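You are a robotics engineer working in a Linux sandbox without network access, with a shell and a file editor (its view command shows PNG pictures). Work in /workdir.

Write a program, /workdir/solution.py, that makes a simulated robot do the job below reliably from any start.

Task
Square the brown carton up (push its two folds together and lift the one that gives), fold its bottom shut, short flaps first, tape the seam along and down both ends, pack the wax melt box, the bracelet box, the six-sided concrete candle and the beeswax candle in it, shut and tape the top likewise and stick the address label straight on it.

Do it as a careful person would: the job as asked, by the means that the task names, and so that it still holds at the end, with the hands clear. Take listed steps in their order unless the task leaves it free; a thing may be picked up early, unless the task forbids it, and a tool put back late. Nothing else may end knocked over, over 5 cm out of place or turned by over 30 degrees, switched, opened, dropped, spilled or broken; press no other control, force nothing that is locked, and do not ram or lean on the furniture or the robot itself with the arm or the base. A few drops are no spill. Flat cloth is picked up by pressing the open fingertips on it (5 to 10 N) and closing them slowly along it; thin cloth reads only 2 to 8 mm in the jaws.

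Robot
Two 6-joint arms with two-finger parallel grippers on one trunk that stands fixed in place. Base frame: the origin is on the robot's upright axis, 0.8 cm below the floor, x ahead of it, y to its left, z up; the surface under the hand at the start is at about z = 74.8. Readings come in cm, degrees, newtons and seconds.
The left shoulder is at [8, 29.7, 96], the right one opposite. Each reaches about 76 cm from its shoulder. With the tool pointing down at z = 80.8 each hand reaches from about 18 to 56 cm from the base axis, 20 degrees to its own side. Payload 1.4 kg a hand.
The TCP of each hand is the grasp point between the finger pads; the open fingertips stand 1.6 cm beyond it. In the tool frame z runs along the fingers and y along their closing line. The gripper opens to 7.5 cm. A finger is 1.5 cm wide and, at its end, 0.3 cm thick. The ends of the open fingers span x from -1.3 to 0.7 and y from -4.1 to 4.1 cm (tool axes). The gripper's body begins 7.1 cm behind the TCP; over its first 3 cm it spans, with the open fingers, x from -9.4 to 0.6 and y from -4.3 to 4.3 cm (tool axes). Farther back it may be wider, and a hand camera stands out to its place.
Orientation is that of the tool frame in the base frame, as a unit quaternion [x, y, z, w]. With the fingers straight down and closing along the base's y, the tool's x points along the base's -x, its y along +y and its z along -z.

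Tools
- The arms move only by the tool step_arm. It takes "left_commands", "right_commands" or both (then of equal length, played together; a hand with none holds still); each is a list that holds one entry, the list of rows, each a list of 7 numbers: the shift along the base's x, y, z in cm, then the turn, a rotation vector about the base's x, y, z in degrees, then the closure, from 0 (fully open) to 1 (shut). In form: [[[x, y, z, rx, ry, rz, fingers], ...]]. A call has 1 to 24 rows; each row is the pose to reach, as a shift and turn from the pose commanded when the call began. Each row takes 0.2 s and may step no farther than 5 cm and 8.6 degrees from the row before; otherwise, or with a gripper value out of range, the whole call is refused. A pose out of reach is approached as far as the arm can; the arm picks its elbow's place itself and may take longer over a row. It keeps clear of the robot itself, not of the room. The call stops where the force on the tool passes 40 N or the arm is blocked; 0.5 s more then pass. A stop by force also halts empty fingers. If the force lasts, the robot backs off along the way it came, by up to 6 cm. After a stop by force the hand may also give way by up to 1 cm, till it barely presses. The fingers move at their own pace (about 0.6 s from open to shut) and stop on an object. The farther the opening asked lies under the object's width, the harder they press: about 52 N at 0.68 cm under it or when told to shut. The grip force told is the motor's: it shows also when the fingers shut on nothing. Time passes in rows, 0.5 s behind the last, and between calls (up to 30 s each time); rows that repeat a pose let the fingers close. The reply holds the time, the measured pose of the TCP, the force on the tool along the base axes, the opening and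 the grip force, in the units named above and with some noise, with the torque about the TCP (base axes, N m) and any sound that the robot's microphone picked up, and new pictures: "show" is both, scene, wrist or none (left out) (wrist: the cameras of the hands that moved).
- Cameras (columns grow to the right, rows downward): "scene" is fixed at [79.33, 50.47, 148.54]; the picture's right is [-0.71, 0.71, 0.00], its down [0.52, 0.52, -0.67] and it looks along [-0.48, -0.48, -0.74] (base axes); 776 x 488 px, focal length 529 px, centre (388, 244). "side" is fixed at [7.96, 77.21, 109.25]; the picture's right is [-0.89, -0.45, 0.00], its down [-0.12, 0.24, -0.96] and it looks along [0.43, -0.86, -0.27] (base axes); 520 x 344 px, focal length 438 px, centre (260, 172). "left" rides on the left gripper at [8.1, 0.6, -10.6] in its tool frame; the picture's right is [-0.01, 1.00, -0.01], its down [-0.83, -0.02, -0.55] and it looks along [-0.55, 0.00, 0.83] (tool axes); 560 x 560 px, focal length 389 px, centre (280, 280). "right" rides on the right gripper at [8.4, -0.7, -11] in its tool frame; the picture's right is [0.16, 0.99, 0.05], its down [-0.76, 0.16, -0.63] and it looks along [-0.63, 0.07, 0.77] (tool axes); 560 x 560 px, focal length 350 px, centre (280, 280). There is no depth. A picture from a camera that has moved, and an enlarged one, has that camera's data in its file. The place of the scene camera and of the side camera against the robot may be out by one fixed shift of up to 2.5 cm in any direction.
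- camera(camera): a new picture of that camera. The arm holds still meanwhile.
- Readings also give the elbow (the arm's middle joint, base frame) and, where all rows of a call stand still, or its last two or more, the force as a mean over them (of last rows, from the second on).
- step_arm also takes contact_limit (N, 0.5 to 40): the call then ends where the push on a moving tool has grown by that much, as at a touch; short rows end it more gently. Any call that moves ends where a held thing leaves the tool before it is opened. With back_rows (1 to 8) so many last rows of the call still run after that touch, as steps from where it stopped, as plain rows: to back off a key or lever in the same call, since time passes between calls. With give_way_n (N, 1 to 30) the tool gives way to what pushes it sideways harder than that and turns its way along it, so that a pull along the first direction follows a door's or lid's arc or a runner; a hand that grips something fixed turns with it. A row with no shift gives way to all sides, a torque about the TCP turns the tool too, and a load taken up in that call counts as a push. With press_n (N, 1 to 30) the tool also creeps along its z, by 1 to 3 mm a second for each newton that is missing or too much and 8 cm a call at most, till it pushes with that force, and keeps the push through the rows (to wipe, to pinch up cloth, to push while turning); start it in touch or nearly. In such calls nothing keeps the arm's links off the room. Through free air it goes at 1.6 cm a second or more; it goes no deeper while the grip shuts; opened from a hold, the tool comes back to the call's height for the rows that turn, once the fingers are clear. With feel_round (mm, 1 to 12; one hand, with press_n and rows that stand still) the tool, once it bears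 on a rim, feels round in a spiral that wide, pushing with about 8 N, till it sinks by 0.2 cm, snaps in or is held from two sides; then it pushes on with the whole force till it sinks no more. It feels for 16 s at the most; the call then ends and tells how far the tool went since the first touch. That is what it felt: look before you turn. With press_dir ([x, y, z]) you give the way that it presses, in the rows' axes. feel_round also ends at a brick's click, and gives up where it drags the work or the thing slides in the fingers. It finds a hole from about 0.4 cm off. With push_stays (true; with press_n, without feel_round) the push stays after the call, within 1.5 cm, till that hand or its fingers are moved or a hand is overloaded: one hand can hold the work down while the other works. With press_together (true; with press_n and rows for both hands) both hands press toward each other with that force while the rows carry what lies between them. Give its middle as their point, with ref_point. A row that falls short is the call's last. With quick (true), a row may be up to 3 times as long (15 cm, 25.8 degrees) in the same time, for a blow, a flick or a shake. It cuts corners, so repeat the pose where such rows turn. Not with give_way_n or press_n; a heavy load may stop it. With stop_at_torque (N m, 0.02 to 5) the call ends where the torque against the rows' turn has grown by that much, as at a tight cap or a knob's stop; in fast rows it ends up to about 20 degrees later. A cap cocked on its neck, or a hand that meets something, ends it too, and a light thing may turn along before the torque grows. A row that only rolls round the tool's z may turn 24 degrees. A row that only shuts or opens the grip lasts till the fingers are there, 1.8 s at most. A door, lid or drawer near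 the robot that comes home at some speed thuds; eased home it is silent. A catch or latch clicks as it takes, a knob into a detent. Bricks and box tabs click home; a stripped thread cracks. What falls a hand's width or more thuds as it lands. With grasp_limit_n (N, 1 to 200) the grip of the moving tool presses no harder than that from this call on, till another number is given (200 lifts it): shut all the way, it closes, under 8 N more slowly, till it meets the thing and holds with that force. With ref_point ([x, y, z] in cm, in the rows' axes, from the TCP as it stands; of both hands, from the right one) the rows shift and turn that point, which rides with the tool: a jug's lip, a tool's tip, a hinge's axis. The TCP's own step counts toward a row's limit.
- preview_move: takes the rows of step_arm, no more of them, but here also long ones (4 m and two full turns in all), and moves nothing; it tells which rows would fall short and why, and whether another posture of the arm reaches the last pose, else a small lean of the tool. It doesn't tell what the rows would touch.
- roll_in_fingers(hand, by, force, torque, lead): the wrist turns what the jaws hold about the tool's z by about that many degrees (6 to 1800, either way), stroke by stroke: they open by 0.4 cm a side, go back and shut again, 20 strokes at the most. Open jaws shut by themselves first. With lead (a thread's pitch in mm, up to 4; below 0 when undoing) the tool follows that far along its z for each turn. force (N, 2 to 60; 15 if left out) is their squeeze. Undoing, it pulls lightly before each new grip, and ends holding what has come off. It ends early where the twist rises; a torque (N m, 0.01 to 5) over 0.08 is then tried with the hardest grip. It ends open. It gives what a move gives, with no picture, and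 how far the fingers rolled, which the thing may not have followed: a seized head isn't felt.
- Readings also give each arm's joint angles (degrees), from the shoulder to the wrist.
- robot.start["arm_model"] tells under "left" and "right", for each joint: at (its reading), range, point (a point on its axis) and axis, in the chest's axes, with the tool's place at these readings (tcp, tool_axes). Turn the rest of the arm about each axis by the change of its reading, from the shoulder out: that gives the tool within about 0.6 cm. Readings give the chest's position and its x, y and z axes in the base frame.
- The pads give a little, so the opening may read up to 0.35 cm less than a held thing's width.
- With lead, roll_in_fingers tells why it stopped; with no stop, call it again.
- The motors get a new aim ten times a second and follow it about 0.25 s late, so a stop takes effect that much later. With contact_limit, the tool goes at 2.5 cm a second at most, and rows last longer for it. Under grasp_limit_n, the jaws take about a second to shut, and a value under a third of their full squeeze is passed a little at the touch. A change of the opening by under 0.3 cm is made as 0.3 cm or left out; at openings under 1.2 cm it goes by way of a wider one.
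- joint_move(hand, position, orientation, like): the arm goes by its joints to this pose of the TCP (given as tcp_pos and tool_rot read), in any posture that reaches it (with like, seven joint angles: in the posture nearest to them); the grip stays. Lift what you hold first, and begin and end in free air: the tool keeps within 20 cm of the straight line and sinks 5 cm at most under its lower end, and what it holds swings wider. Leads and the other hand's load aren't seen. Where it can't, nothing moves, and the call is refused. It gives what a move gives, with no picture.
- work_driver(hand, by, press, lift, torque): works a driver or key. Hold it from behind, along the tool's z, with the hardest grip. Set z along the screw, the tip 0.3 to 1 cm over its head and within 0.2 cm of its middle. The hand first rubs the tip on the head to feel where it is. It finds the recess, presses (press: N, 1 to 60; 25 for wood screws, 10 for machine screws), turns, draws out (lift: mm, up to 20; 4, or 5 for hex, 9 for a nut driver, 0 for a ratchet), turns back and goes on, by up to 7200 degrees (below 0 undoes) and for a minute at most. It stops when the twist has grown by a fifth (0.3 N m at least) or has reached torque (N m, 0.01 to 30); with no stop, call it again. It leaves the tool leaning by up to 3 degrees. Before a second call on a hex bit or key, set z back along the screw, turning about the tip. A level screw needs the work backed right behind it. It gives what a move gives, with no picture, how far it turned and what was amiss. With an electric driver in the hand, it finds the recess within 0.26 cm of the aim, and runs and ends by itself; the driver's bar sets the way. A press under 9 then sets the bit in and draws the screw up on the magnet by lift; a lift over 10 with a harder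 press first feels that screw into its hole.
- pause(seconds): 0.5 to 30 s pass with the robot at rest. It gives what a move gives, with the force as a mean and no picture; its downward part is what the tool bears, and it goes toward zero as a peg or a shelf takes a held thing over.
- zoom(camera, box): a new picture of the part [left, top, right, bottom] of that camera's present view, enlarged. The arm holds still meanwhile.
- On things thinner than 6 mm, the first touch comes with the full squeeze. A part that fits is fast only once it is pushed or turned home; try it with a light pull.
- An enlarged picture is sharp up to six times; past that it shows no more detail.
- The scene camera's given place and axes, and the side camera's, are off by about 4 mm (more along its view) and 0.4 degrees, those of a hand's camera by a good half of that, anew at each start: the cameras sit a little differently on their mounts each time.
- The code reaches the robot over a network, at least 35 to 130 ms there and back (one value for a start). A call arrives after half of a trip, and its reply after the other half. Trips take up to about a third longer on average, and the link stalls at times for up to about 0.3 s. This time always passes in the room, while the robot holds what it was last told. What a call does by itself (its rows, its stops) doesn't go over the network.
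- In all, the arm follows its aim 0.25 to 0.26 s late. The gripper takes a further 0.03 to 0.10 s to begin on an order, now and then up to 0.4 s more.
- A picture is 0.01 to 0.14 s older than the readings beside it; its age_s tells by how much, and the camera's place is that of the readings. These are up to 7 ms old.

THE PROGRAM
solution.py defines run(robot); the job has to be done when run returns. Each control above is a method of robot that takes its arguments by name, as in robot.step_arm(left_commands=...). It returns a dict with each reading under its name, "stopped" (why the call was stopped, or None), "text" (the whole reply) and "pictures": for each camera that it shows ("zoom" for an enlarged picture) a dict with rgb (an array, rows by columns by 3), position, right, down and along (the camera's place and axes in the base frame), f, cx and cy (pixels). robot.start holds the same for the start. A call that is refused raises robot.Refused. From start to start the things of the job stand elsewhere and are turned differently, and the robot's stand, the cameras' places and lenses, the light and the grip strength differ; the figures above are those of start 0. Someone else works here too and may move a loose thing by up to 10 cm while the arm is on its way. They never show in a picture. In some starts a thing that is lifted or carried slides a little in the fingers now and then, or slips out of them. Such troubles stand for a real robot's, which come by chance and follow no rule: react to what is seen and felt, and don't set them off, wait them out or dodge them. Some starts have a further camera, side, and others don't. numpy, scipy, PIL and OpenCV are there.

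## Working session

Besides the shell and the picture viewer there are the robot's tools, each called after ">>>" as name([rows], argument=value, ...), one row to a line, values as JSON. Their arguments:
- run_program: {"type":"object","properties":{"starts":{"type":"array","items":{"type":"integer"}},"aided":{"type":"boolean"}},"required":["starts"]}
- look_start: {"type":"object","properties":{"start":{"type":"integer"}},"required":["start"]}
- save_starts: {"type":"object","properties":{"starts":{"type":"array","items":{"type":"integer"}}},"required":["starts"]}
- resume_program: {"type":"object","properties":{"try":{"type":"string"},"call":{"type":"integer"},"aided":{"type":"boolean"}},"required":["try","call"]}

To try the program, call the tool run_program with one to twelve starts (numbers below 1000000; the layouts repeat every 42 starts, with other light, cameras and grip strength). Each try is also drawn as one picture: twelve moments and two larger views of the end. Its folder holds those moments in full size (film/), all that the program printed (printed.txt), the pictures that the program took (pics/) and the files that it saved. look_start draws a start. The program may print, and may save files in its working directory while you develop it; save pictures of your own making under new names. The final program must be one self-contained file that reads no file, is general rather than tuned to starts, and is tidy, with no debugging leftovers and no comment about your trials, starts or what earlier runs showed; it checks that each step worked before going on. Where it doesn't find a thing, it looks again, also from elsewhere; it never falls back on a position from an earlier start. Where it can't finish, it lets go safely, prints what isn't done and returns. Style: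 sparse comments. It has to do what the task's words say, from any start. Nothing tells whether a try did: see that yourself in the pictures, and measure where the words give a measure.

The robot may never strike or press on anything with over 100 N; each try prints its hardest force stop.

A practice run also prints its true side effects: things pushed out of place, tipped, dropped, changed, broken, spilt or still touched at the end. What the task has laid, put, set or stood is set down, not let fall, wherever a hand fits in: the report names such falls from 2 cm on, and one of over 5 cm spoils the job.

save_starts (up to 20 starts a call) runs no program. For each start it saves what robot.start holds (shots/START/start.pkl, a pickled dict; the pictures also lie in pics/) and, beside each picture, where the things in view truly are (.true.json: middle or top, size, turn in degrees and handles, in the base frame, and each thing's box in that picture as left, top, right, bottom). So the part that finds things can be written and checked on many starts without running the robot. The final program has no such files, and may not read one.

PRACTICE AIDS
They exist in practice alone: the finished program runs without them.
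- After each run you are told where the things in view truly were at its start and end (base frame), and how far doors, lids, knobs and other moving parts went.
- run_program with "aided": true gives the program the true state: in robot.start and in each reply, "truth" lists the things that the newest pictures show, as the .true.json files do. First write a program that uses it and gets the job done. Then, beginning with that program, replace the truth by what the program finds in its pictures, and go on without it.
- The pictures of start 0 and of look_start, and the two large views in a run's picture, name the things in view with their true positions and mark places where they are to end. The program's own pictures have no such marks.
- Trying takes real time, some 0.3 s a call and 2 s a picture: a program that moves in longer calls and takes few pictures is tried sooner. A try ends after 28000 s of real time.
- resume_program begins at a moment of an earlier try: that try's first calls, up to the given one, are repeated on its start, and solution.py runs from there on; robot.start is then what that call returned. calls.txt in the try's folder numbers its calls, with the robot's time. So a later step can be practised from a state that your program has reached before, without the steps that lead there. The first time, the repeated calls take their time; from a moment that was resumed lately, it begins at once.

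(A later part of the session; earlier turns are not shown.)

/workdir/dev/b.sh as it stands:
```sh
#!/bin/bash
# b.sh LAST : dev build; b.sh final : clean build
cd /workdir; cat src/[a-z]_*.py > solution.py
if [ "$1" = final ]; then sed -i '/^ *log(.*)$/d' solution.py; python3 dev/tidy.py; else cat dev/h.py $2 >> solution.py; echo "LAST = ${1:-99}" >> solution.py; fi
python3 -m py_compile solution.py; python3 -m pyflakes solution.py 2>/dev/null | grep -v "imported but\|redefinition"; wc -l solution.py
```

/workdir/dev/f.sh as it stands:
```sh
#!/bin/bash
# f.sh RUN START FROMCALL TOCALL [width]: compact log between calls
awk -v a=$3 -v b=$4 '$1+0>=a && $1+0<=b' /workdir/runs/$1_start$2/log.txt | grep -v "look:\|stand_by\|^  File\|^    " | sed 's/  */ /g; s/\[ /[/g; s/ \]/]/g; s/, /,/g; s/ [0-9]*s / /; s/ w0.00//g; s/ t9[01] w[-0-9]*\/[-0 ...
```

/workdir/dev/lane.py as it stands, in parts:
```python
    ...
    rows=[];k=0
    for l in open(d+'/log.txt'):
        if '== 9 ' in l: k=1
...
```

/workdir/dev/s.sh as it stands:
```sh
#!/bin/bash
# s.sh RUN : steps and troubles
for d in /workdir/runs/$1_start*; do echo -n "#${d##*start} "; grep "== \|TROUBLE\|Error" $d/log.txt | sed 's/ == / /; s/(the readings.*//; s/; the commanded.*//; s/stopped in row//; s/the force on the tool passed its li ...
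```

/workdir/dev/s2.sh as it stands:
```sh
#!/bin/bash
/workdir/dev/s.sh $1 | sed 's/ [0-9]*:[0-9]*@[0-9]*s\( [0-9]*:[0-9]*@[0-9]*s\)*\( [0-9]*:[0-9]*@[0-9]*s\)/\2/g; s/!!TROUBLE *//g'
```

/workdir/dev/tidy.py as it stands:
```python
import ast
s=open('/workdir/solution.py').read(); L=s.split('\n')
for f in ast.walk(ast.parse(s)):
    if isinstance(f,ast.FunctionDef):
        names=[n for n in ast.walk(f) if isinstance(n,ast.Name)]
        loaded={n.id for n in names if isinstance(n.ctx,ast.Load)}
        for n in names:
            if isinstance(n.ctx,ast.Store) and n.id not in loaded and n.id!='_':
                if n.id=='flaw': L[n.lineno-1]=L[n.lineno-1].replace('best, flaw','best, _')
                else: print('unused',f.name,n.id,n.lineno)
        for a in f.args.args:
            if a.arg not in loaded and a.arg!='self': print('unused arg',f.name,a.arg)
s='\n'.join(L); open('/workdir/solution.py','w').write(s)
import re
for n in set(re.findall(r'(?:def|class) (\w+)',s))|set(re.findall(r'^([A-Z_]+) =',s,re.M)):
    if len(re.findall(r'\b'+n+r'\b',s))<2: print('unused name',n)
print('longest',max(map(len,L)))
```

>>> run_program(starts=[146,151,111,112,113,114,115,116,117,118,119,120], aided=true)

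```text
start 146: the program ran to its end; ended at 1340 s after 680 calls; force stops 0; side effects: none; picture: runs/089_start146/film.png
truly, at the start (base frame, cm): brown carton middle [47.9, 9.6, 73.8], turned -100.0 degrees; wax melt box middle [67.6, 2.8, 75.0], turned -102.0 degrees; brown carton inside top [43.3, 10.4, 81.5], turned -100.0 degrees; bracelet box middle [48.3, 33.5, 75.2], turned 40.0 degrees; six-sided concrete candle middle [59.9, 37.2, 75.9], turned -63.0 degrees; beeswax candle middle [39.4, 44.2, 77.6], turned 158.0 degrees; address label middle [45.0, -51.4, 81.1], turned -102.0 degrees; label feeder middle [47.5, -52.0, 77.4], turned -102.0 degrees; red tape gun middle [45.3, -29.5, 76.5], turned 36.0 degrees; brown carton right bottom flap middle [36.2, -6.6, 74.0], turned to -0.0 degrees (shut 90.0, open 0.0); brown carton right wall middle [44.8, -8.2, 74.0], turned to 2.0 degrees (shut 90.0, open 0.0); brown carton back bottom flap middle [36.3, -3.6, 74.7], turned to 0.0 degrees (shut 90.0, open 0.0)
truly, at the end (base frame, cm): brown carton middle [44.5, 5.6, 79.1], turned 35.0 degrees; wax melt box middle [54.5, 2.0, 75.7], turned 36.0 degrees; brown carton inside top [49.0, -0.7, 74.4], turned 35.0 degrees; bracelet box middle [54.3, 1.9, 78.6], turned 35.0 degrees; six-sided concrete candle middle [44.1, -6.0, 76.6], turned -55.0 degrees; beeswax candle middle [47.3, 0.0, 78.1], turned 138.0 degrees; address label middle [49.5, -3.7, 84.6], turned -55.0 degrees; label feeder middle [47.5, -52.0, 77.4], turned -102.0 degrees; red tape gun middle [45.5, -29.6, 76.5], turned 35.0 degrees; brown carton left wall middle [40.4, -6.8, 79.1], turned to 89.1 degrees (shut 90.0, open 0.0); brown carton left top flap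 middle [43.5, -4.6, 84.0], turned to 90.0 degrees (shut 90.0, open 0.0)
truly, parts that move: brown carton right bottom flap turns from 90 (shut) to 0 (open) degrees: -0 at the start, -0 to 153.4 on the way, 89.7 at the end; brown carton right wall turns from 90 (shut) to 0 (open) degrees: 2 at the start, 2 to 133 on the way, 89.1 at the end; brown carton back bottom flap turns from 90 (shut) to 0 (open) degrees: 0 at the start, -11.8 to 90.9 on the way, 90 at the end; brown carton left bottom flap turns from 90 (shut) to 0 (open) degrees: 0 at the start, 0 to 152.9 on the way, 89.7 at the end; brown carton left wall turns from 90 (shut) to 0 (open) degrees: 2 at the start, 2 to 133 on the way, 89.1 at the end; brown carton front bottom flap turns from 90 (shut) to 0 (open) degrees: 0 at the start, 0 to 90.7 on the way, 90 at the end; brown carton left top flap turns from 90 (shut) to 0 (open) degrees: 0 at the start, -111.8 to 101.2 on the way, 90 at the end; brown carton front top flap turns from 90 (shut) to 0 (open) degrees: 0 at the start, -2.4 to 90.3 on the way, 90.2 at the end
cpu 117 s, 347 MB

start 151: the program ran to its end; ended at 1212 s after 603 calls; force stops 0; side effects: none; picture: runs/089_start151/film.png
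truly, at the start (base frame, cm): brown carton middle [36.1, 9.4, 74.2], turned -78.0 degrees; wax melt box middle [50.8, 27.9, 75.3], turned 154.0 degrees; brown carton inside top [31.5, 8.4, 81.8], turned -78.0 degrees; bracelet box middle [39.0, 43.9, 75.5], turned 84.0 degrees; six-sided concrete candle middle [35.4, 31.9, 76.0], turned 28.0 degrees; beeswax candle middle [19.1, 29.6, 77.6], turned 157.0 degrees; address label middle [53.8, -37.1, 81.5], turned -83.0 degrees; brown carton back bottom flap middle [30.4, -7.2, 75.1], turned to 0.0 degrees (shut 90.0, open 0.0); brown carton front bottom flap middle [27.2, 7.5, 74.2], turned to 0.0 degrees (shut 90.0, open 0.0); brown carton left bottom flap middle [26.9, 10.5, 74.8], turned to 0.0 degrees (shut 90.0, open 0.0); brown carton back wall middle [39.3, -5.2, 75.1], turned to 178.0 degrees (shut 90.0, open 0.0); brown carton left wall middle [35.5, 12.3, 74.8], turned to 2.0 degrees (shut 90.0, open 0.0); brown carton back top flap middle [48.2, -3.3, 75.1], turned to 0.0 degrees (shut 90.0, open 0.0); brown carton front top flap middle [45.0, 11.3, 74.2], turned to 0.0 degrees (shut 90.0, open 0.0); brown carton left top flap middle [44.0, 14.2, 74.8], turned to 0.0 degrees (shut 90.0, open 0.0); brown carton right top flap middle [48.5, -6.3, 74.4], turned to -0.0 degrees (shut 90.0, open 0.0)
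truly, at the end (base frame, cm): brown carton middle [42.9, 4.7, 79.5], turned 38.0 degrees; wax melt box middle [52.1, 2.4, 76.0], turned 39.0 degrees; brown carton inside top [47.6, -1.4, 74.8], turned 38.0 degrees; bracelet box middle [52.2, 2.4, 78.8], turned -141.0 degrees; six-sided concrete candle middle [42.8, -7.2, 76.8], turned 9.0 degrees; beeswax candle middle [45.1, -0.9, 78.2], turned -177.0 degrees; address label middle [47.8, -4.7, 85.0], turned -52.0 degrees; red tape gun middle [44.6, -23.9, 76.9], turned 15.0 degrees; label feeder middle [56.4, -36.8, 77.7], turned -83.0 degrees; brown carton left wall middle [39.2, -8.0, 79.5], turned to 89.9 degrees (shut 90.0, open 0.0); brown carton left top flap middle [42.2, -5.6, 84.4], turned to 90.0 degrees (shut 90.0, open 0.0)
truly, parts that move: brown carton back bottom flap turns from 90 (shut) to 0 (open) degrees: 0 at the start, -11.9 to 90.9 on the way, 90 at the end; brown carton front bottom flap turns from 90 (shut) to 0 (open) degrees: 0 at the start, -0.3 to 90.8 on the way, 90 at the end; brown carton left bottom flap turns from 90 (shut) to 0 (open) degrees: 0 at the start, 0 to 151.8 on the way, 89.7 at the end; brown carton back wall turns from 90 (shut) to 0 (open) degrees: 178 at the start, 47.2 to 178 on the way, 90.1 at the end; brown carton left wall turns from 90 (shut) to 0 (open) degrees: 2 at the start, 2 to 132.8 on the way, 89.9 at the end; brown carton back top flap turns from 90 (shut) to 0 (open) degrees: 0 at the start, -1.3 to 90.3 on the way, 90.3 at the end; brown carton front top flap turns from 90 (shut) to 0 (open) degrees: 0 at the start, -2 to 90.3 on the way, 90.2 at the end; brown carton left top flap turns from 90 (shut) to 0 (open) degrees: 0 at the start, -111.4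 to 98.2 on the way, 90 at the end
cpu 113 s, 348 MB

start 111: the program ran to its end; ended at 1391 s after 661 calls; force stops 0; side effects: none; picture: runs/089_start111/film.png
truly, at the start (base frame, cm): brown carton middle [38.3, 5.1, 74.2], turned -98.0 degrees; wax melt box middle [57.2, -0.5, 75.3], turned 13.0 degrees; brown carton inside top [33.6, 5.7, 81.8], turned -98.0 degrees; bracelet box middle [50.2, 20.3, 75.5], turned -119.0 degrees; six-sided concrete candle middle [38.6, 39.3, 76.3], turned 176.0 degrees; beeswax candle middle [37.9, 28.3, 78.1], turned -151.0 degrees; address label middle [44.6, -47.2, 81.5], turned -96.0 degrees; brown carton back bottom flap middle [27.2, -8.5, 75.1], turned to 0.0 degrees (shut 90.0, open 0.0); brown carton right bottom flap middle [27.2, -11.6, 74.4], turned to -0.0 degrees (shut 90.0, open 0.0); brown carton back wall middle [36.3, -9.8, 75.1], turned to 178.0 degrees (shut 90.0, open 0.0); brown carton right wall middle [35.8, -12.8, 74.4], turned to 2.0 degrees (shut 90.0, open 0.0); brown carton front bottom flap middle [29.3, 6.3, 74.2], turned to 0.0 degrees (shut 90.0, open 0.0); brown carton back top flap middle [45.3, -11.0, 75.1], turned to 0.0 degrees (shut 90.0, open 0.0); brown carton left bottom flap middle [30.1, 9.2, 74.8], turned to 0.0 degrees (shut 90.0, open 0.0); brown carton left wall middle [38.7, 8.0, 74.8], turned to 2.0 degrees (shut 90.0, open 0.0); red tape gun middle [38.6, -32.0, 76.9], turned 9.0 degrees
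truly, at the end (base frame, cm): brown carton middle [45.8, 6.8, 79.5], turned 38.0 degrees; wax melt box middle [55.8, 2.8, 76.0], turned -142.0 degrees; brown carton inside top [50.5, 0.8, 74.8], turned 38.0 degrees; bracelet box middle [56.1, 3.7, 79.0], turned 37.0 degrees; six-sided concrete candle middle [46.0, -4.9, 77.0], turned -172.0 degrees; beeswax candle middle [48.7, 1.2, 78.6], turned -120.0 degrees; address label middle [51.3, -2.2, 85.0], turned -51.0 degrees; red tape gun middle [38.9, -32.3, 76.9], turned 8.0 degrees; label feeder middle [47.2, -47.5, 77.7], turned -96.0 degrees
truly, parts that move: brown carton back bottom flap turns from 90 (shut) to 0 (open) degrees: 0 at the start, -13.1 to 91.1 on the way, 90 at the end; brown carton right bottom flap turns from 90 (shut) to 0 (open) degrees: -0 at the start, -0 to 160.3 on the way, 89.7 at the end; brown carton back wall turns from 90 (shut) to 0 (open) degrees: 178 at the start, 49.9 to 178 on the way, 90.4 at the end; brown carton right wall turns from 90 (shut) to 0 (open) degrees: 2 at the start, 2 to 130.1 on the way, 89.6 at the end; brown carton front bottom flap turns from 90 (shut) to 0 (open) degrees: 0 at the start, -1.8 to 90.8 on the way, 90 at the end; brown carton back top flap turns from 90 (shut) to 0 (open) degrees: 0 at the start, -6.4 to 90.3 on the way, 90.3 at the end; brown carton left bottom flap turns from 90 (shut) to 0 (open) degrees: 0 at the start, 0 to 146.9 on the way, 89.7 at the end; brown carton left wall turns from 90 (shut) to 0 (open) degrees: 2 at the start, 2 to 130.1 on the way, 89.6 at the end
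cpu 128 s, 347 MB

start 112: the program ran to its end; ended at 1237 s after 602 calls; force stops 0; side effects: none; picture: runs/089_start112/film.png
truly, at the start (base frame, cm): brown carton middle [42.0, 3.9, 73.4], turned -100.0 degrees; wax melt box middle [55.5, 19.2, 74.6], turned 23.0 degrees; brown carton inside top [37.3, 4.7, 81.1], turned -100.0 degrees; bracelet box middle [60.4, 35.7, 74.8], turned 122.0 degrees; six-sided concrete candle middle [44.0, 31.8, 75.3], turned 170.0 degrees; beeswax candle middle [36.9, 41.0, 76.9], turned -49.0 degrees; address label middle [52.4, -47.3, 80.8], turned -91.0 degrees; brown carton back bottom flap middle [30.3, -9.2, 74.3], turned to 0.0 degrees (shut 90.0, open 0.0); brown carton right bottom flap middle [30.1, -12.2, 73.7], turned to -0.0 degrees (shut 90.0, open 0.0); brown carton left bottom flap middle [33.9, 8.4, 74.1], turned to 0.0 degrees (shut 90.0, open 0.0); brown carton back wall middle [39.3, -10.9, 74.3], turned to 178.0 degrees (shut 90.0, open 0.0); brown carton front bottom flap middle [33.0, 5.5, 73.4], turned to 0.0 degrees (shut 90.0, open 0.0); brown carton right wall middle [38.7, -13.9, 73.7], turned to 2.0 degrees (shut 90.0, open 0.0); brown carton left wall middle [42.5, 6.8, 74.1], turned to 2.0 degrees (shut 90.0, open 0.0); brown carton back top flap middle [48.3, -12.5, 74.3], turned to 0.0 degrees (shut 90.0, open 0.0); brown carton right top flap middle [47.3, -15.4, 73.7], turned to -0.0 degrees (shut 90.0, open 0.0)
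truly, at the end (base frame, cm): brown carton middle [44.4, 4.5, 78.7], turned 34.0 degrees; wax melt box middle [54.1, 1.6, 75.3], turned -146.0 degrees; brown carton inside top [48.8, -1.8, 74.0], turned 34.0 degrees; bracelet box middle [54.0, 1.3, 78.1], turned -149.0 degrees; six-sided concrete candle middle [43.8, -7.3, 76.0], turned 121.0 degrees; beeswax candle middle [47.1, -1.1, 77.4], turned -26.0 degrees; address label middle [49.1, -4.9, 84.2], turned -55.0 degrees; red tape gun middle [45.7, -32.6, 76.2], turned 17.0 degrees; label feeder middle [55.0, -47.3, 77.0], turned -91.0 degrees; brown carton left wall middle [40.1, -7.8, 78.7], turned to 88.3 degrees (shut 90.0, open 0.0); brown carton left top flap middle [43.2, -5.5, 83.7], turned to 89.9 degrees (shut 90.0, open 0.0)
truly, parts that move: brown carton back bottom flap turns from 90 (shut) to 0 (open) degrees: 0 at the start, -11.6 to 90.6 on the way, 90 at the end; brown carton right bottom flap turns from 90 (shut) to 0 (open) degrees: -0 at the start, -0 to 153.3 on the way, 89.7 at the end; brown carton left bottom flap turns from 90 (shut) to 0 (open) degrees: 0 at the start, 0 to 150.7 on the way, 89.7 at the end; brown carton back wall turns from 90 (shut) to 0 (open) degrees: 178 at the start, 48.2 to 178 on the way, 91.7 at the end; brown carton front bottom flap turns from 90 (shut) to 0 (open) degrees: 0 at the start, -8 to 90.4 on the way, 90 at the end; brown carton right wall turns from 90 (shut) to 0 (open) degrees: 2 at the start, 2 to 131.8 on the way, 88.3 at the end; brown carton left wall turns from 90 (shut) to 0 (open) degrees: 2 at the start, 2 to 131.8 on the way, 88.3 at the end; brown carton back top flap turns from 90 (shut) to 0 (open) degrees: 0 at the start, -2.4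 to 90.3 on the way, 90.3 at the end
cpu 96 s, 348 MB

start 113: the program ran to its end; ended at 1358 s after 661 calls; force stops 0; side effects: none; picture: runs/089_start113/film.png
truly, at the start (base frame, cm): brown carton middle [35.5, 12.7, 73.2], turned -82.0 degrees; wax melt box middle [57.2, 16.8, 74.3], turned -52.0 degrees; brown carton inside top [30.8, 12.0, 80.9], turned -82.0 degrees; bracelet box middle [57.6, 32.4, 74.5], turned -115.0 degrees; six-sided concrete candle middle [30.3, 33.2, 75.3], turned 44.0 degrees; beeswax candle middle [54.6, 48.7, 76.9], turned -80.0 degrees; address label middle [65.0, -33.4, 80.6], turned -117.0 degrees; brown carton back bottom flap middle [28.6, -3.4, 74.1], turned to 0.0 degrees (shut 90.0, open 0.0); brown carton right bottom flap middle [29.5, -6.4, 73.5], turned to -0.0 degrees (shut 90.0, open 0.0); brown carton back wall middle [37.7, -2.1, 74.1], turned to 178.0 degrees (shut 90.0, open 0.0); brown carton front bottom flap middle [26.5, 11.4, 73.2], turned to 0.0 degrees (shut 90.0, open 0.0); brown carton right wall middle [38.1, -5.1, 73.5], turned to 2.0 degrees (shut 90.0, open 0.0); brown carton left bottom flap middle [26.4, 14.4, 73.9], turned to 0.0 degrees (shut 90.0, open 0.0); brown carton left wall middle [35.1, 15.7, 73.9], turned to 2.0 degrees (shut 90.0, open 0.0); brown carton left top flap middle [43.7, 17.0, 73.9], turned to 0.0 degrees (shut 90.0, open 0.0); brown carton back top flap middle [46.7, -0.8, 74.1], turned to 0.0 degrees (shut 90.0, open 0.0)
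truly, at the end (base frame, cm): brown carton middle [43.1, 6.7, 78.5], turned 36.0 degrees; wax melt box middle [53.1, 3.6, 75.0], turned 34.0 degrees; brown carton inside top [47.7, 0.5, 73.8], turned 36.0 degrees; bracelet box middle [53.1, 3.9, 77.6], turned 35.0 degrees; six-sided concrete candle middle [42.8, -4.7, 76.0], turned 6.0 degrees; beeswax candle middle [45.8, 1.4, 77.5], turned 174.0 degrees; address label middle [48.0, -2.8, 84.0], turned -55.0 degrees; brown carton left wall middle [39.1, -5.8, 78.5], turned to 89.6 degrees (shut 90.0, open 0.0)
truly, parts that move: brown carton back bottom flap turns from 90 (shut) to 0 (open) degrees: 0 at the start, -11.1 to 90.6 on the way, 90 at the end; brown carton right bottom flap turns from 90 (shut) to 0 (open) degrees: -0 at the start, -0 to 155.1 on the way, 89.7 at the end; brown carton back wall turns from 90 (shut) to 0 (open) degrees: 178 at the start, 49.5 to 178 on the way, 90.4 at the end; brown carton front bottom flap turns from 90 (shut) to 0 (open) degrees: 0 at the start, -7.7 to 90.6 on the way, 90 at the end; brown carton right wall turns from 90 (shut) to 0 (open) degrees: 2 at the start, 2 to 130.5 on the way, 89.6 at the end; brown carton left bottom flap turns from 90 (shut) to 0 (open) degrees: 0 at the start, 0 to 148.4 on the way, 89.7 at the end; brown carton left wall turns from 90 (shut) to 0 (open) degrees: 2 at the start, 2 to 130.5 on the way, 89.6 at the end; brown carton left top flap turns from 90 (shut) to 0 (open) degrees: 0 at the start, -108 to 97.4 on the way, 89.9 at the end
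cpu 112 s, 348 MB

start 114: the program ran to its end; ended at 1219 s after 611 calls; force stops 0; side effects: none; picture: runs/089_start114/film.png
truly, at the start (base frame, cm): brown carton middle [34.2, 6.5, 74.8], turned -74.0 degrees; wax melt box middle [33.6, 42.3, 75.9], turned 24.0 degrees; brown carton inside top [29.7, 5.2, 82.5], turned -74.0 degrees; bracelet box middle [42.3, 27.0, 76.1], turned -84.0 degrees; six-sided concrete candle middle [20.8, 41.1, 76.6], turned -131.0 degrees; beeswax candle middle [27.6, 19.0, 78.2], turned -36.0 degrees; address label middle [60.0, -30.5, 82.2], turned -82.0 degrees; brown carton back bottom flap middle [29.6, -10.4, 75.7], turned to 0.0 degrees (shut 90.0, open 0.0); brown carton front bottom flap middle [25.5, 4.0, 74.8], turned to 0.0 degrees (shut 90.0, open 0.0); brown carton left bottom flap middle [25.0, 7.0, 75.5], turned to 0.0 degrees (shut 90.0, open 0.0); brown carton right bottom flap middle [30.8, -13.2, 75.1], turned to -0.0 degrees (shut 90.0, open 0.0); brown carton back wall middle [38.4, -7.9, 75.7], turned to 178.0 degrees (shut 90.0, open 0.0); brown carton left wall middle [33.4, 9.4, 75.5], turned to 2.0 degrees (shut 90.0, open 0.0); brown carton right wall middle [39.3, -10.8, 75.1], turned to 2.0 degrees (shut 90.0, open 0.0); brown carton back top flap middle [47.2, -5.4, 75.7], turned to 0.0 degrees (shut 90.0, open 0.0); brown carton front top flap middle [43.0, 9.0, 74.8], turned to 0.0 degrees (shut 90.0, open 0.0)
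truly, at the end (base frame, cm): brown carton middle [42.4, 5.8, 80.1], turned 37.0 degrees; wax melt box middle [51.4, 3.2, 76.6], turned -143.0 degrees; brown carton inside top [47.0, -0.3, 75.4], turned 37.0 degrees; bracelet box middle [52.2, 3.8, 79.3], turned 37.0 degrees; six-sided concrete candle middle [42.3, -6.5, 77.4], turned -104.0 degrees; beeswax candle middle [45.1, 0.2, 78.7], turned -7.0 degrees; address label middle [47.0, -3.7, 85.6], turned -53.0 degrees; red tape gun middle [39.7, -32.0, 77.5], turned -20.0 degrees; brown carton left wall middle [38.6, -6.6, 80.1], turned to 88.2 degrees (shut 90.0, open 0.0); brown carton left top flap middle [41.6, -4.2, 85.1], turned to 89.9 degrees (shut 90.0, open 0.0); label feeder middle [62.6, -30.1, 78.4], turned -82.0 degrees
truly, parts that move: brown carton back bottom flap turns from 90 (shut) to 0 (open) degrees: 0 at the start, -11.9 to 90.6 on the way, 90 at the end; brown carton front bottom flap turns from 90 (shut) to 0 (open) degrees: 0 at the start, -1.5 to 90.4 on the way, 90 at the end; brown carton left bottom flap turns from 90 (shut) to 0 (open) degrees: 0 at the start, 0 to 148.9 on the way, 89.7 at the end; brown carton right bottom flap turns from 90 (shut) to 0 (open) degrees: -0 at the start, -0 to 156.5 on the way, 89.7 at the end; brown carton back wall turns from 90 (shut) to 0 (open) degrees: 178 at the start, 50.2 to 178 on the way, 91.8 at the end; brown carton left wall turns from 90 (shut) to 0 (open) degrees: 2 at the start, 2 to 129.8 on the way, 88.2 at the end; brown carton right wall turns from 90 (shut) to 0 (open) degrees: 2 at the start, 2 to 129.8 on the way, 88.2 at the end; brown carton back top flap turns from 90 (shut) to 0 (open) degrees: 0 at the start, -1.8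 to 90.3 on the way, 90.3 at the end
cpu 110 s, 347 MB

start 115: the program ran to its end; ended at 1324 s after 668 calls; force stops 0; side effects: none; picture: runs/089_start115/film.png
truly, at the start (base frame, cm): brown carton middle [46.6, 3.6, 75.1], turned -92.0 degrees; wax melt box middle [54.0, 29.8, 76.3], turned 82.0 degrees; brown carton inside top [41.9, 3.8, 82.8], turned -92.0 degrees; bracelet box middle [34.5, 25.5, 76.5], turned -162.0 degrees; six-sided concrete candle middle [62.5, 29.4, 77.3], turned 60.0 degrees; beeswax candle middle [44.1, 25.6, 79.0], turned 72.0 degrees; address label middle [61.0, -45.4, 82.4], turned -76.0 degrees; brown carton back bottom flap middle [36.9, -11.0, 76.0], turned to 0.0 degrees (shut 90.0, open 0.0); brown carton right bottom flap middle [37.1, -14.0, 75.4], turned to -0.0 degrees (shut 90.0, open 0.0); brown carton front bottom flap middle [37.5, 4.0, 75.1], turned to 0.0 degrees (shut 90.0, open 0.0); brown carton left bottom flap middle [38.0, 7.0, 75.8], turned to 0.0 degrees (shut 90.0, open 0.0); brown carton back wall middle [46.0, -11.4, 76.0], turned to 178.0 degrees (shut 90.0, open 0.0); brown carton right wall middle [45.9, -14.4, 75.4], turned to 2.0 degrees (shut 90.0, open 0.0); brown carton left wall middle [46.7, 6.6, 75.8], turned to 2.0 degrees (shut 90.0, open 0.0); brown carton back top flap middle [55.1, -11.7, 76.0], turned to 0.0 degrees (shut 90.0, open 0.0); brown carton front top flap middle [55.7, 3.3, 75.1], turned to 0.0 degrees (shut 90.0, open 0.0)
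truly, at the end (base frame, cm): brown carton middle [43.1, 5.7, 80.4], turned 35.0 degrees; wax melt box middle [52.3, 3.0, 77.0], turned 34.0 degrees; brown carton inside top [47.5, -0.6, 75.7], turned 35.0 degrees; bracelet box middle [52.3, 2.8, 79.8], turned 40.0 degrees; six-sided concrete candle middle [42.9, -5.7, 78.0], turned 4.0 degrees; beeswax candle middle [45.7, 0.2, 79.6], turned 99.0 degrees; address label middle [48.0, -4.2, 85.9], turned -55.0 degrees; brown carton left wall middle [38.7, -6.7, 80.4], turned to 89.3 degrees (shut 90.0, open 0.0); label feeder middle [63.6, -44.8, 78.7], turned -76.0 degrees; brown carton left top flap middle [41.9, -4.5, 85.3], turned to 90.0 degrees (shut 90.0, open 0.0)
truly, parts that move: brown carton back bottom flap turns from 90 (shut) to 0 (open) degrees: 0 at the start, -12.7 to 90.8 on the way, 90 at the end; brown carton right bottom flap turns from 90 (shut) to 0 (open) degrees: -0 at the start, -0 to 151.4 on the way, 89.7 at the end; brown carton front bottom flap turns from 90 (shut) to 0 (open) degrees: 0 at the start, -8.1 to 90.7 on the way, 90 at the end; brown carton left bottom flap turns from 90 (shut) to 0 (open) degrees: 0 at the start, 0 to 151.2 on the way, 89.7 at the end; brown carton back wall turns from 90 (shut) to 0 (open) degrees: 178 at the start, 45 to 178 on the way, 90.7 at the end; brown carton right wall turns from 90 (shut) to 0 (open) degrees: 2 at the start, 2 to 135 on the way, 89.3 at the end; brown carton left wall turns from 90 (shut) to 0 (open) degrees: 2 at the start, 2 to 135 on the way, 89.3 at the end; brown carton back top flap turns from 90 (shut) to 0 (open) degrees: 0 at the start, -1.7 to 90.3 on the way, 90.3 at the end
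cpu 114 s, 347 MB

start 116: the program ran to its end; ended at 1300 s after 640 calls; force stops 0; side effects: none; picture: runs/089_start116/film.png
truly, at the start (base frame, cm): brown carton middle [43.3, 8.4, 73.9], turned -53.0 degrees; wax melt box middle [62.7, 30.1, 75.0], turned -43.0 degrees; brown carton inside top [39.6, 5.5, 81.6], turned -53.0 degrees; bracelet box middle [49.4, 44.6, 75.1], turned 109.0 degrees; six-sided concrete candle middle [38.5, 36.8, 75.8], turned -81.0 degrees; beeswax candle middle [38.8, 28.2, 77.4], turned 150.0 degrees; address label middle [50.3, -44.9, 81.2], turned -92.0 degrees; label feeder middle [52.9, -45.0, 77.5], turned -92.0 degrees; red tape gun middle [52.7, -26.8, 76.6], turned -14.0 degrees; brown carton right bottom flap middle [47.3, -11.2, 74.2], turned to -0.0 degrees (shut 90.0, open 0.0); brown carton back bottom flap middle [45.2, -9.1, 74.8], turned to 0.0 degrees (shut 90.0, open 0.0)
truly, at the end (base frame, cm): brown carton middle [43.1, 5.0, 79.2], turned 34.0 degrees; wax melt box middle [52.7, 2.2, 75.7], turned 33.0 degrees; brown carton inside top [47.4, -1.4, 74.5], turned 34.0 degrees; bracelet box middle [52.7, 2.9, 78.3], turned -146.0 degrees; six-sided concrete candle middle [42.3, -7.0, 76.5], turned -46.0 degrees; beeswax candle middle [45.7, -0.7, 77.7], turned 169.0 degrees; address label middle [47.7, -4.6, 84.7], turned -56.0 degrees; label feeder middle [52.9, -45.0, 77.5], turned -92.0 degrees; red tape gun middle [52.8, -27.0, 76.6], turned -14.0 degrees; brown carton left wall middle [38.6, -7.3, 79.2], turned to 88.9 degrees (shut 90.0, open 0.0); brown carton left top flap middle [41.8, -5.1, 84.1], turned to 90.0 degrees (shut 90.0, open 0.0)
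truly, parts that move: brown carton right bottom flap turns from 90 (shut) to 0 (open) degrees: -0 at the start, -0.1 to 154.8 on the way, 89.7 at the end; brown carton back bottom flap turns from 90 (shut) to 0 (open) degrees: 0 at the start, -13.9 to 90.9 on the way, 90 at the end; brown carton left wall turns from 90 (shut) to 0 (open) degrees: 2 at the start, 2 to 133.5 on the way, 88.9 at the end; brown carton left top flap turns from 90 (shut) to 0 (open) degrees: 0 at the start, -115 to 100.6 on the way, 90 at the end; brown carton left bottom flap turns from 90 (shut) to 0 (open) degrees: 0 at the start, 0 to 152.3 on the way, 89.7 at the end; brown carton front top flap turns from 90 (shut) to 0 (open) degrees: 0 at the start, -3.2 to 90.3 on the way, 90.2 at the end; brown carton front bottom flap turns from 90 (shut) to 0 (open) degrees: 0 at the start, 0 to 90.6 on the way, 90 at the end; brown carton back wall turns from 90 (shut) to 0 (open) degrees: 178 at the start, 46.5 to 178 on the way, 91.1 at the end
cpu 113 s, 347 MB

start 117: the program ran to its end; ended at 1320 s after 639 calls; force stops 0; side effects: none; picture: runs/089_start117/film.png
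truly, at the start (base frame, cm): brown carton middle [44.0, 22.0, 74.8], turned -93.0 degrees; wax melt box middle [40.0, 58.0, 76.0], turned 43.0 degrees; brown carton inside top [39.3, 22.3, 82.5], turned -93.0 degrees; bracelet box middle [59.1, 35.8, 76.2], turned -43.0 degrees; six-sided concrete candle middle [30.8, 38.8, 76.7], turned -44.0 degrees; beeswax candle middle [30.5, 45.3, 78.3], turned 165.0 degrees; address label middle [60.2, -29.3, 82.2], turned -84.0 degrees; brown carton back bottom flap middle [34.0, 7.6, 75.7], turned to 0.0 degrees (shut 90.0, open 0.0); brown carton back wall middle [43.1, 7.1, 75.7], turned to 178.0 degrees (shut 90.0, open 0.0); brown carton left bottom flap middle [35.4, 25.5, 75.5], turned to 0.0 degrees (shut 90.0, open 0.0); brown carton front bottom flap middle [34.9, 22.5, 74.8], turned to 0.0 degrees (shut 90.0, open 0.0); brown carton left wall middle [44.1, 25.0, 75.5], turned to 2.0 degrees (shut 90.0, open 0.0); brown carton back top flap middle [52.2, 6.6, 75.7], turned to 0.0 degrees (shut 90.0, open 0.0); brown carton left top flap middle [52.9, 24.6, 75.5], turned to 0.0 degrees (shut 90.0, open 0.0); red tape gun middle [51.2, -15.2, 77.5], turned 23.0 degrees; brown carton front top flap middle [53.1, 21.5, 74.8], turned to 0.0 degrees (shut 90.0, open 0.0)
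truly, at the end (base frame, cm): brown carton middle [43.8, 5.6, 80.1], turned 34.0 degrees; wax melt box middle [53.4, 1.7, 76.7], turned -147.0 degrees; brown carton inside top [48.1, -0.8, 75.4], turned 34.0 degrees; bracelet box middle [53.5, 1.7, 79.6], turned -147.0 degrees; six-sided concrete candle middle [42.7, -6.4, 77.4], turned 61.0 degrees; beeswax candle middle [46.1, -0.3, 78.8], turned -171.0 degrees; address label middle [48.4, -4.5, 85.6], turned -57.0 degrees; brown carton left wall middle [39.1, -6.8, 80.1], turned to 91.2 degrees (shut 90.0, open 0.0); brown carton left top flap middle [42.3, -4.8, 85.1], turned to 89.9 degrees (shut 90.0, open 0.0)
truly, parts that move: brown carton back bottom flap turns from 90 (shut) to 0 (open) degrees: 0 at the start, -12.8 to 90.6 on the way, 90 at the end; brown carton back wall turns from 90 (shut) to 0 (open) degrees: 178 at the start, 46 to 178 on the way, 88.8 at the end; brown carton left bottom flap turns from 90 (shut) to 0 (open) degrees: 0 at the start, 0 to 154.6 on the way, 89.7 at the end; brown carton front bottom flap turns from 90 (shut) to 0 (open) degrees: 0 at the start, 0 to 90.5 on the way, 90 at the end; brown carton left wall turns from 90 (shut) to 0 (open) degrees: 2 at the start, 2 to 133.9 on the way, 91.2 at the end; brown carton back top flap turns from 90 (shut) to 0 (open) degrees: 0 at the start, -6.8 to 90.3 on the way, 90.3 at the end; brown carton left top flap turns from 90 (shut) to 0 (open) degrees: 0 at the start, -118 to 101.2 on the way, 89.9 at the end; brown carton front top flap turns from 90 (shut) to 0 (open) degrees: 0 at the start, -1.3 to 90.3 on the way, 90.2 at the end
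cpu 109 s, 347 MB

start 118: the program ran to its end; ended at 1379 s after 665 calls; force stops 0; side effects: none; picture: runs/089_start118/film.png
truly, at the start (base frame, cm): brown carton middle [45.9, 13.4, 74.8], turned -76.0 degrees; wax melt box middle [64.6, 18.7, 75.9], turned 142.0 degrees; brown carton inside top [41.4, 12.3, 82.5], turned -76.0 degrees; bracelet box middle [64.6, 39.0, 76.1], turned -60.0 degrees; six-sided concrete candle middle [45.1, 47.8, 76.7], turned 164.0 degrees; beeswax candle middle [37.6, 33.3, 78.2], turned -168.0 degrees; address label middle [65.8, -39.2, 82.2], turned -84.0 degrees; brown carton back bottom flap middle [40.7, -3.3, 75.7], turned to 0.0 degrees (shut 90.0, open 0.0); brown carton left bottom flap middle [36.7, 14.2, 75.5], turned to 0.0 degrees (shut 90.0, open 0.0); brown carton front bottom flap middle [37.1, 11.2, 74.8], turned to 0.0 degrees (shut 90.0, open 0.0); brown carton right bottom flap middle [41.8, -6.2, 75.1], turned to -0.0 degrees (shut 90.0, open 0.0); brown carton left wall middle [45.2, 16.3, 75.5], turned to 2.0 degrees (shut 90.0, open 0.0); brown carton back wall middle [49.6, -1.1, 75.7], turned to 178.0 degrees (shut 90.0, open 0.0); brown carton right wall middle [50.3, -4.1, 75.1], turned to 2.0 degrees (shut 90.0, open 0.0); brown carton left top flap middle [53.7, 18.5, 75.5], turned to 0.0 degrees (shut 90.0, open 0.0); brown carton front top flap middle [54.8, 15.6, 74.8], turned to 0.0 degrees (shut 90.0, open 0.0)
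truly, at the end (base frame, cm): brown carton middle [43.6, 6.3, 80.1], turned 32.0 degrees; wax melt box middle [53.1, 3.5, 76.7], turned -147.0 degrees; brown carton inside top [47.7, -0.2, 75.4], turned 32.0 degrees; bracelet box middle [53.1, 4.2, 79.4], turned 34.0 degrees; six-sided concrete candle middle [42.9, -4.9, 77.4], turned -179.0 degrees; beeswax candle middle [46.1, 0.6, 78.6], turned -165.0 degrees; address label middle [47.9, -4.0, 85.6], turned -58.0 degrees
truly, parts that move: brown carton back bottom flap turns from 90 (shut) to 0 (open) degrees: 0 at the start, -12.3 to 90.5 on the way, 90 at the end; brown carton left bottom flap turns from 90 (shut) to 0 (open) degrees: 0 at the start, 0 to 151.2 on the way, 89.7 at the end; brown carton front bottom flap turns from 90 (shut) to 0 (open) degrees: 0 at the start, -8.2 to 90.4 on the way, 90 at the end; brown carton right bottom flap turns from 90 (shut) to 0 (open) degrees: -0 at the start, -0 to 150.8 on the way, 89.7 at the end; brown carton left wall turns from 90 (shut) to 0 (open) degrees: 2 at the start, 2 to 135 on the way, 88 at the end; brown carton back wall turns from 90 (shut) to 0 (open) degrees: 178 at the start, 45 to 178 on the way, 92 at the end; brown carton right wall turns from 90 (shut) to 0 (open) degrees: 2 at the start, 2 to 135 on the way, 88 at the end; brown carton left top flap turns from 90 (shut) to 0 (open) degrees: 0 at the start, -108.1 to 97.9 on the way, 90 at the end
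cpu 116 s, 347 MB

start 119: the program ran to its end; ended at 1367 s after 676 calls; force stops 0; side effects: none; picture: runs/089_start119/film.png
truly, at the start (base frame, cm): brown carton middle [46.9, 1.5, 74.0], turned -68.0 degrees; wax melt box middle [58.4, 20.8, 75.2], turned -60.0 degrees; brown carton inside top [42.5, -0.3, 81.6], turned -68.0 degrees; bracelet box middle [41.3, 22.2, 75.4], turned 72.0 degrees; six-sided concrete candle middle [48.4, 33.7, 75.8], turned -124.0 degrees; beeswax candle middle [67.4, 13.7, 77.4], turned -26.0 degrees; address label middle [70.5, -39.6, 81.3], turned -92.0 degrees; brown carton front bottom flap middle [38.4, -2.0, 74.0], turned to 0.0 degrees (shut 90.0, open 0.0); brown carton back bottom flap middle [44.1, -15.8, 74.9], turned to 0.0 degrees (shut 90.0, open 0.0); brown carton left bottom flap middle [37.6, 1.0, 74.6], turned to 0.0 degrees (shut 90.0, open 0.0); brown carton left wall middle [45.7, 4.3, 74.6], turned to 2.0 degrees (shut 90.0, open 0.0); brown carton back wall middle [52.6, -12.3, 74.9], turned to 178.0 degrees (shut 90.0, open 0.0); brown carton left top flap middle [53.8, 7.6, 74.6], turned to 0.0 degrees (shut 90.0, open 0.0); brown carton front top flap middle [55.3, 5.0, 74.0], turned to 0.0 degrees (shut 90.0, open 0.0); red tape gun middle [50.0, -32.3, 76.7], turned -43.0 degrees; brown carton back top flap middle [61.0, -8.8, 74.9], turned to 0.0 degrees (shut 90.0, open 0.0)
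truly, at the end (base frame, cm): brown carton middle [41.1, 5.1, 79.3], turned 35.0 degrees; wax melt box middle [50.7, 1.9, 75.9], turned -143.0 degrees; brown carton inside top [45.5, -1.2, 74.6], turned 35.0 degrees; bracelet box middle [51.2, 1.7, 78.9], turned -147.0 degrees; six-sided concrete candle middle [40.4, -6.3, 76.6], turned 1.0 degrees; beeswax candle middle [43.6, -0.4, 78.0], turned -43.0 degrees; address label middle [45.8, -4.5, 84.8], turned -55.0 degrees; red tape gun middle [50.0, -32.5, 76.7], turned -42.0 degrees; brown carton left wall middle [37.0, -7.2, 79.3], turned to 87.9 degrees (shut 90.0, open 0.0); brown carton left top flap middle [40.1, -4.9, 84.2], turned to 90.0 degrees (shut 90.0, open 0.0)
truly, parts that move: brown carton front bottom flap turns from 90 (shut) to 0 (open) degrees: 0 at the start, -2 to 90.4 on the way, 90 at the end; brown carton back bottom flap turns from 90 (shut) to 0 (open) degrees: 0 at the start, -12.5 to 90.6 on the way, 90 at the end; brown carton left bottom flap turns from 90 (shut) to 0 (open) degrees: 0 at the start, 0 to 149.8 on the way, 89.7 at the end; brown carton left wall turns from 90 (shut) to 0 (open) degrees: 2 at the start, 2 to 129.4 on the way, 87.9 at the end; brown carton back wall turns from 90 (shut) to 0 (open) degrees: 178 at the start, 50.6 to 178 on the way, 92.1 at the end; brown carton left top flap turns from 90 (shut) to 0 (open) degrees: 0 at the start, -112.6 to 100.6 on the way, 90 at the end; brown carton front top flap turns from 90 (shut) to 0 (open) degrees: 0 at the start, -1.4 to 90.3 on the way, 90.2 at the end; brown carton back top flap turns from 90 (shut) to 0 (open) degrees: 0 at the start, -2.4 to 90.3 on the way, 90.3 at the end
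cpu 124 s, 347 MB

start 120: the program ran to its end; ended at 1396 s after 661 calls; force stops 0; side effects: none; picture: runs/089_start120/film.png
truly, at the start (base frame, cm): brown carton middle [44.1, 18.0, 73.8], turned -76.0 degrees; wax melt box middle [41.7, 43.5, 74.9], turned -75.0 degrees; brown carton inside top [39.5, 16.9, 81.5], turned -76.0 degrees; bracelet box middle [53.5, 41.5, 75.1], turned -7.0 degrees; six-sided concrete candle middle [32.7, 32.3, 75.7], turned 97.0 degrees; beeswax candle middle [27.6, 46.6, 77.3], turned 133.0 degrees; address label middle [52.5, -38.5, 81.2], turned -104.0 degrees; brown carton back bottom flap middle [38.9, 1.3, 74.7], turned to 0.0 degrees (shut 90.0, open 0.0); brown carton right bottom flap middle [40.0, -1.6, 74.1], turned to -0.0 degrees (shut 90.0, open 0.0); brown carton front bottom flap middle [35.2, 15.8, 73.8], turned to 0.0 degrees (shut 90.0, open 0.0); brown carton left bottom flap middle [34.9, 18.8, 74.5], turned to 0.0 degrees (shut 90.0, open 0.0); brown carton back wall middle [47.8, 3.5, 74.7], turned to 178.0 degrees (shut 90.0, open 0.0); red tape gun middle [36.3, -22.4, 76.5], turned 45.0 degrees; brown carton right wall middle [48.5, 0.6, 74.1], turned to 2.0 degrees (shut 90.0, open 0.0); brown carton left wall middle [43.3, 21.0, 74.5], turned to 2.0 degrees (shut 90.0, open 0.0); brown carton back top flap middle [56.6, 5.7, 74.7], turned to 0.0 degrees (shut 90.0, open 0.0)
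truly, at the end (base frame, cm): brown carton middle [42.9, 6.9, 79.1], turned 38.0 degrees; wax melt box middle [53.0, 4.5, 75.6], turned -143.0 degrees; brown carton inside top [47.6, 0.9, 74.4], turned 38.0 degrees; bracelet box middle [52.8, 4.7, 78.3], turned 37.0 degrees; six-sided concrete candle middle [42.8, -5.0, 76.4], turned 121.0 degrees; beeswax candle middle [45.8, 1.5, 77.8], turned 160.0 degrees; address label middle [48.0, -2.6, 84.6], turned -53.0 degrees; red tape gun middle [36.6, -22.7, 76.5], turned 45.0 degrees; label feeder middle [55.0, -39.1, 77.4], turned -104.0 degrees; brown carton left wall middle [39.4, -5.6, 79.1], turned to 88.1 degrees (shut 90.0, open 0.0)
truly, parts that move: brown carton back bottom flap turns from 90 (shut) to 0 (open) degrees: 0 at the start, -12.3 to 90.6 on the way, 90 at the end; brown carton right bottom flap turns from 90 (shut) to 0 (open) degrees: -0 at the start, -0 to 155.1 on the way, 89.7 at the end; brown carton front bottom flap turns from 90 (shut) to 0 (open) degrees: 0 at the start, -1.7 to 90.5 on the way, 90 at the end; brown carton left bottom flap turns from 90 (shut) to 0 (open) degrees: 0 at the start, 0 to 154.8 on the way, 89.7 at the end; brown carton back wall turns from 90 (shut) to 0 (open) degrees: 178 at the start, 50.1 to 178 on the way, 91.9 at the end; brown carton right wall turns from 90 (shut) to 0 (open) degrees: 2 at the start, 2 to 129.9 on the way, 88.1 at the end; brown carton left wall turns from 90 (shut) to 0 (open) degrees: 2 at the start, 2 to 129.9 on the way, 88.1 at the end; brown carton back top flap turns from 90 (shut) to 0 (open) degrees: 0 at the start, -6.3 to 90.3 on the way, 90.3 at the end
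cpu 129 s, 347 MB
```

```bash
cd /workdir; dev/s2.sh 089 | cut -c1-300; dev/b.sh final; cp solution.py /tmp/final_089.py; rm -rf /tmp/src_089; cp -r src /tmp/src_089; grep -c "tight route" runs/089*/log.txt | tr '\n' ' ' | sed 's/runs\/089_start//g; s/\/log.txt//g'; echo; grep -h "tight route" runs/089*/log.txt | awk '$5>1.2' | cut -c1-70 | head; grep -h "pack_one\|lower_into" runs/089*/log.txt | sed -E 's/.*(pack_one:[0-9]+|lower_into_slot:[0-9]+).*F\[ *([-0-9]+) +([-0-9]+) +([-0-9]+)\].*/\1 \4/' | awk '{if($2>m[$1]||!($1 in m))m[$1]=$2} END{for(k in m)print k,m[k]}'
```

```text
#111 8:275@574s [280 595s the carton has slipped from the fingertips] 10:332@720s [342 742s 6 (left hand): the held thing left the tool] 17:643@1363s 
#112 17:584@1210s 
#113 17:643@1330s 
#114 17:593@1196s 
#115 17:651@1299s 
#116 17:623@1274s 
#117 17:614@1277s 
#118 5:200@438s [239 530s the long flaps are not shut] 17:647@1350s 
#119 1:43@95s [66 134s 6 (left hand): the held thing left the tool] 10:367@761s [377 780s 6 (left hand): the held thing left the tool] 17:651@1332s 
#120 10:327@710s [451 931s the beeswax candle is not where it was set down] 17:643@1366s 
#146 1:43@93s [107 198s the wax melt box could not be picked up] 17:663@1316s 
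#151 10:301@628s [388 769s row 1 (row 1: the arm would meet the robot's body; short by 0.9 cm and 0.0 degrees)] 17:585@1184s 
unused arg pillar_parts _
unused arg see views
longest 133
2401 solution.py
111:0 112:0 113:0 114:2 115:1 116:1 117:1 118:1 119:2 120:1 146:0 151:0 
252 512s tight route 2.513247833901512 [0.09 2.57] 8
252 512s tight route 1.3738640280723582 [0.09 2.57] 24
595 1178s tight route 1.5219129609705888 [0.39 3.78] 8
312 668s tight route 2.717766649248177 [0.45 0.77] 8
594 1205s tight route 1.3759763453576523 [0.03 4.  ] 24
225 474s tight route 4.682773343420536 [2.53 3.52] 8
pack_one:2189 2
lower_into_slot:2220 
lower_into_slot:2215 5
lower_into_slot:2207 3
pack_one:2194 3
lower_into_slot:2218 
lower_into_slot:2209 6
```

```bash
cd /workdir && dev/f.sh 089 146 44 125 130 | grep -E "shift|coax |down|TROUBLE|take" | sed 's/ C\[.*//' | cut -c1-120 | head -24; echo; dev/f.sh 089 120 446 452 130 | grep -v "look:" | sed 's/ C\[.*//'; echo; awk '$1>=276 && $1<=284' runs/089_start111/log.txt | grep -v "look:" | tr -s ' ' | cut -c1-190 | head -14
```

```text
46 shift bracelet box [50. 44. 73.68 90.] flaw 0.0 price 0.1 [32. 22. 32. 23.] -5.0 0.0 0.0
49 down 0.23392627135874022
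51 take:1201 L[47.8 33.2 75.2] F[-2 0 2] w5.60 m32
60 shift wax melt box [38. 32. 73.68 270.] flaw 54.2 price 0.6 [-31. -33. 6. 6.] 45.0 10.0 0.0
60 coax 0.0 270.0 0.3 3.2 50.0 -3.955785321945214 84.0 gain 7.4 7.4
65 shift wax melt box [38. 32. 73.68 270.] flaw 26.0 price 0.6 [-19. -19. 1. 1.] 50.0 10.0 0.0
65 coax 0.0 360.0 0.3 3.2 30.0 -44.91631901464774 0.0 gain 5.1 5.1
70 shift wax melt box [38. 32. 73.68 270.] flaw 19.1 price 0.6 [-15. -15. -5. -5.] 55.0 10.0 0.0
70 coax 0.0 360.0 0.3 3.2 30.0 -26.905732488794968 0.0 gain 4.3 4.3
75 shift wax melt box [38. 32. 73.68 255.] flaw 0.2 price 1.0 [9. 7. 10. 10.] 55.0 10.0 -2.171133395210645
78 down 0.9570485309379677
82 shift wax melt box [38. 32. 73.68 75.] flaw 0.3 price 1.0 [9. 7. 10. 10.] 55.0 10.0 -2.171133395210645
85 down 0.9416118790579304
89 shift wax melt box [38. 32. 73.68 255.] flaw 0.3 price 1.0 [9. 7. 10. 10.] 55.0 10.0 -2.171133395210645
92 down 0.9503046044823265
96 shift wax melt box [38. 32. 73.68 255.] flaw 0.4 price 1.0 [8. 6. 10. 10.] 55.0 10.0 -2.171133395210645
99 down 0.9754717121506076
103 shift wax melt box [38. 32. 73.68 255.] flaw 0.3 price 1.0 [9. 7. 10. 10.] 55.0 10.0 -2.171133395210645
106 down 0.9493299677315434
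107 !!TROUBLE the wax melt box could not be picked up
110 shift wax melt box [38. 32. 73.68 75.] flaw 0.6 price 1.0 [8. 6. 10. 10.] 55.0 10.0 -2.171133395210645
113 down 0.9668130881334065
117 shift wax melt box [38. 32. 73.68 75.] flaw 0.2 price 1.0 [10. 7. 10. 10.] 55.0 10.0 -2.171133395210645
120 down 0.7569956331977181

446 release:1212 L[44.5 5. 79.7] F[-7 4 1] w5.13 m32
447 lower_into_slot:2218 L[44.6 5. 89.8] F[2 0 -3] w5.13 m11
449 lower_into_slot:2220 L[44.7 4.9 93.1] F[-10 5 -4] w5.13 m4
451 see beeswax candle 0.42 [45.11 6.17 74.16 53.39 0. 0. 0.98] ERR[-0.1 -0. 0.1] -15 k1.03
451 !!TROUBLE the beeswax candle is not where it was set down

276 579s carry_by_walls:2029 L[44.6 9.3 86.7] F[ 1 -1 4] w0.00 m9 C[46.6, 5.9, 86.9] y-145 t90 w90/- B95,97,91,91 T1,-0,0,- 
278 586s carry_by_walls:2029 R[57.6 -9. 87.3] F[-12 2 0] w0.00 m7 C[46.6, 5.9, 86.9] y-145 t90 w-/90 B95,97,91,91 T-,-0,0,1 
279 589s carry_by_walls:2037 L[46.3 6.3 87.3] F[-6 13 4] w0.00 m11 R[55.9 -6.8 86.4] F[ 14 -10 0] w0.00 m15 C[46.5, 6.4, 86.9] y-149 t90 w90/90 B95,97,91,91 T-,-,0,1 
279 589s slack -0.57
280 595s carry_by_walls:2037 L[42.6 7.9 87.2] F[-5 1 4] w0.00 m9 R[42.8 -7.5 87.2] F[ 3 -3 -5] w0.00 m8 C[42.9, 7.8, 86.9] y-174 t90 w90/90 B95,97,91,91 T-,-,0,0 
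280 595s slack 0.3
280 595s !!TROUBLE the carton has slipped from the fingertips
281 597s withdraw:2361 R[ 40. -10.5 96. ] F[ 1 2 -4] w0.00 m8 C[42.9, 7.7, 86.9] y-174 t90 w90/90 B95,97,91,91 T-,-0,0,- 
```

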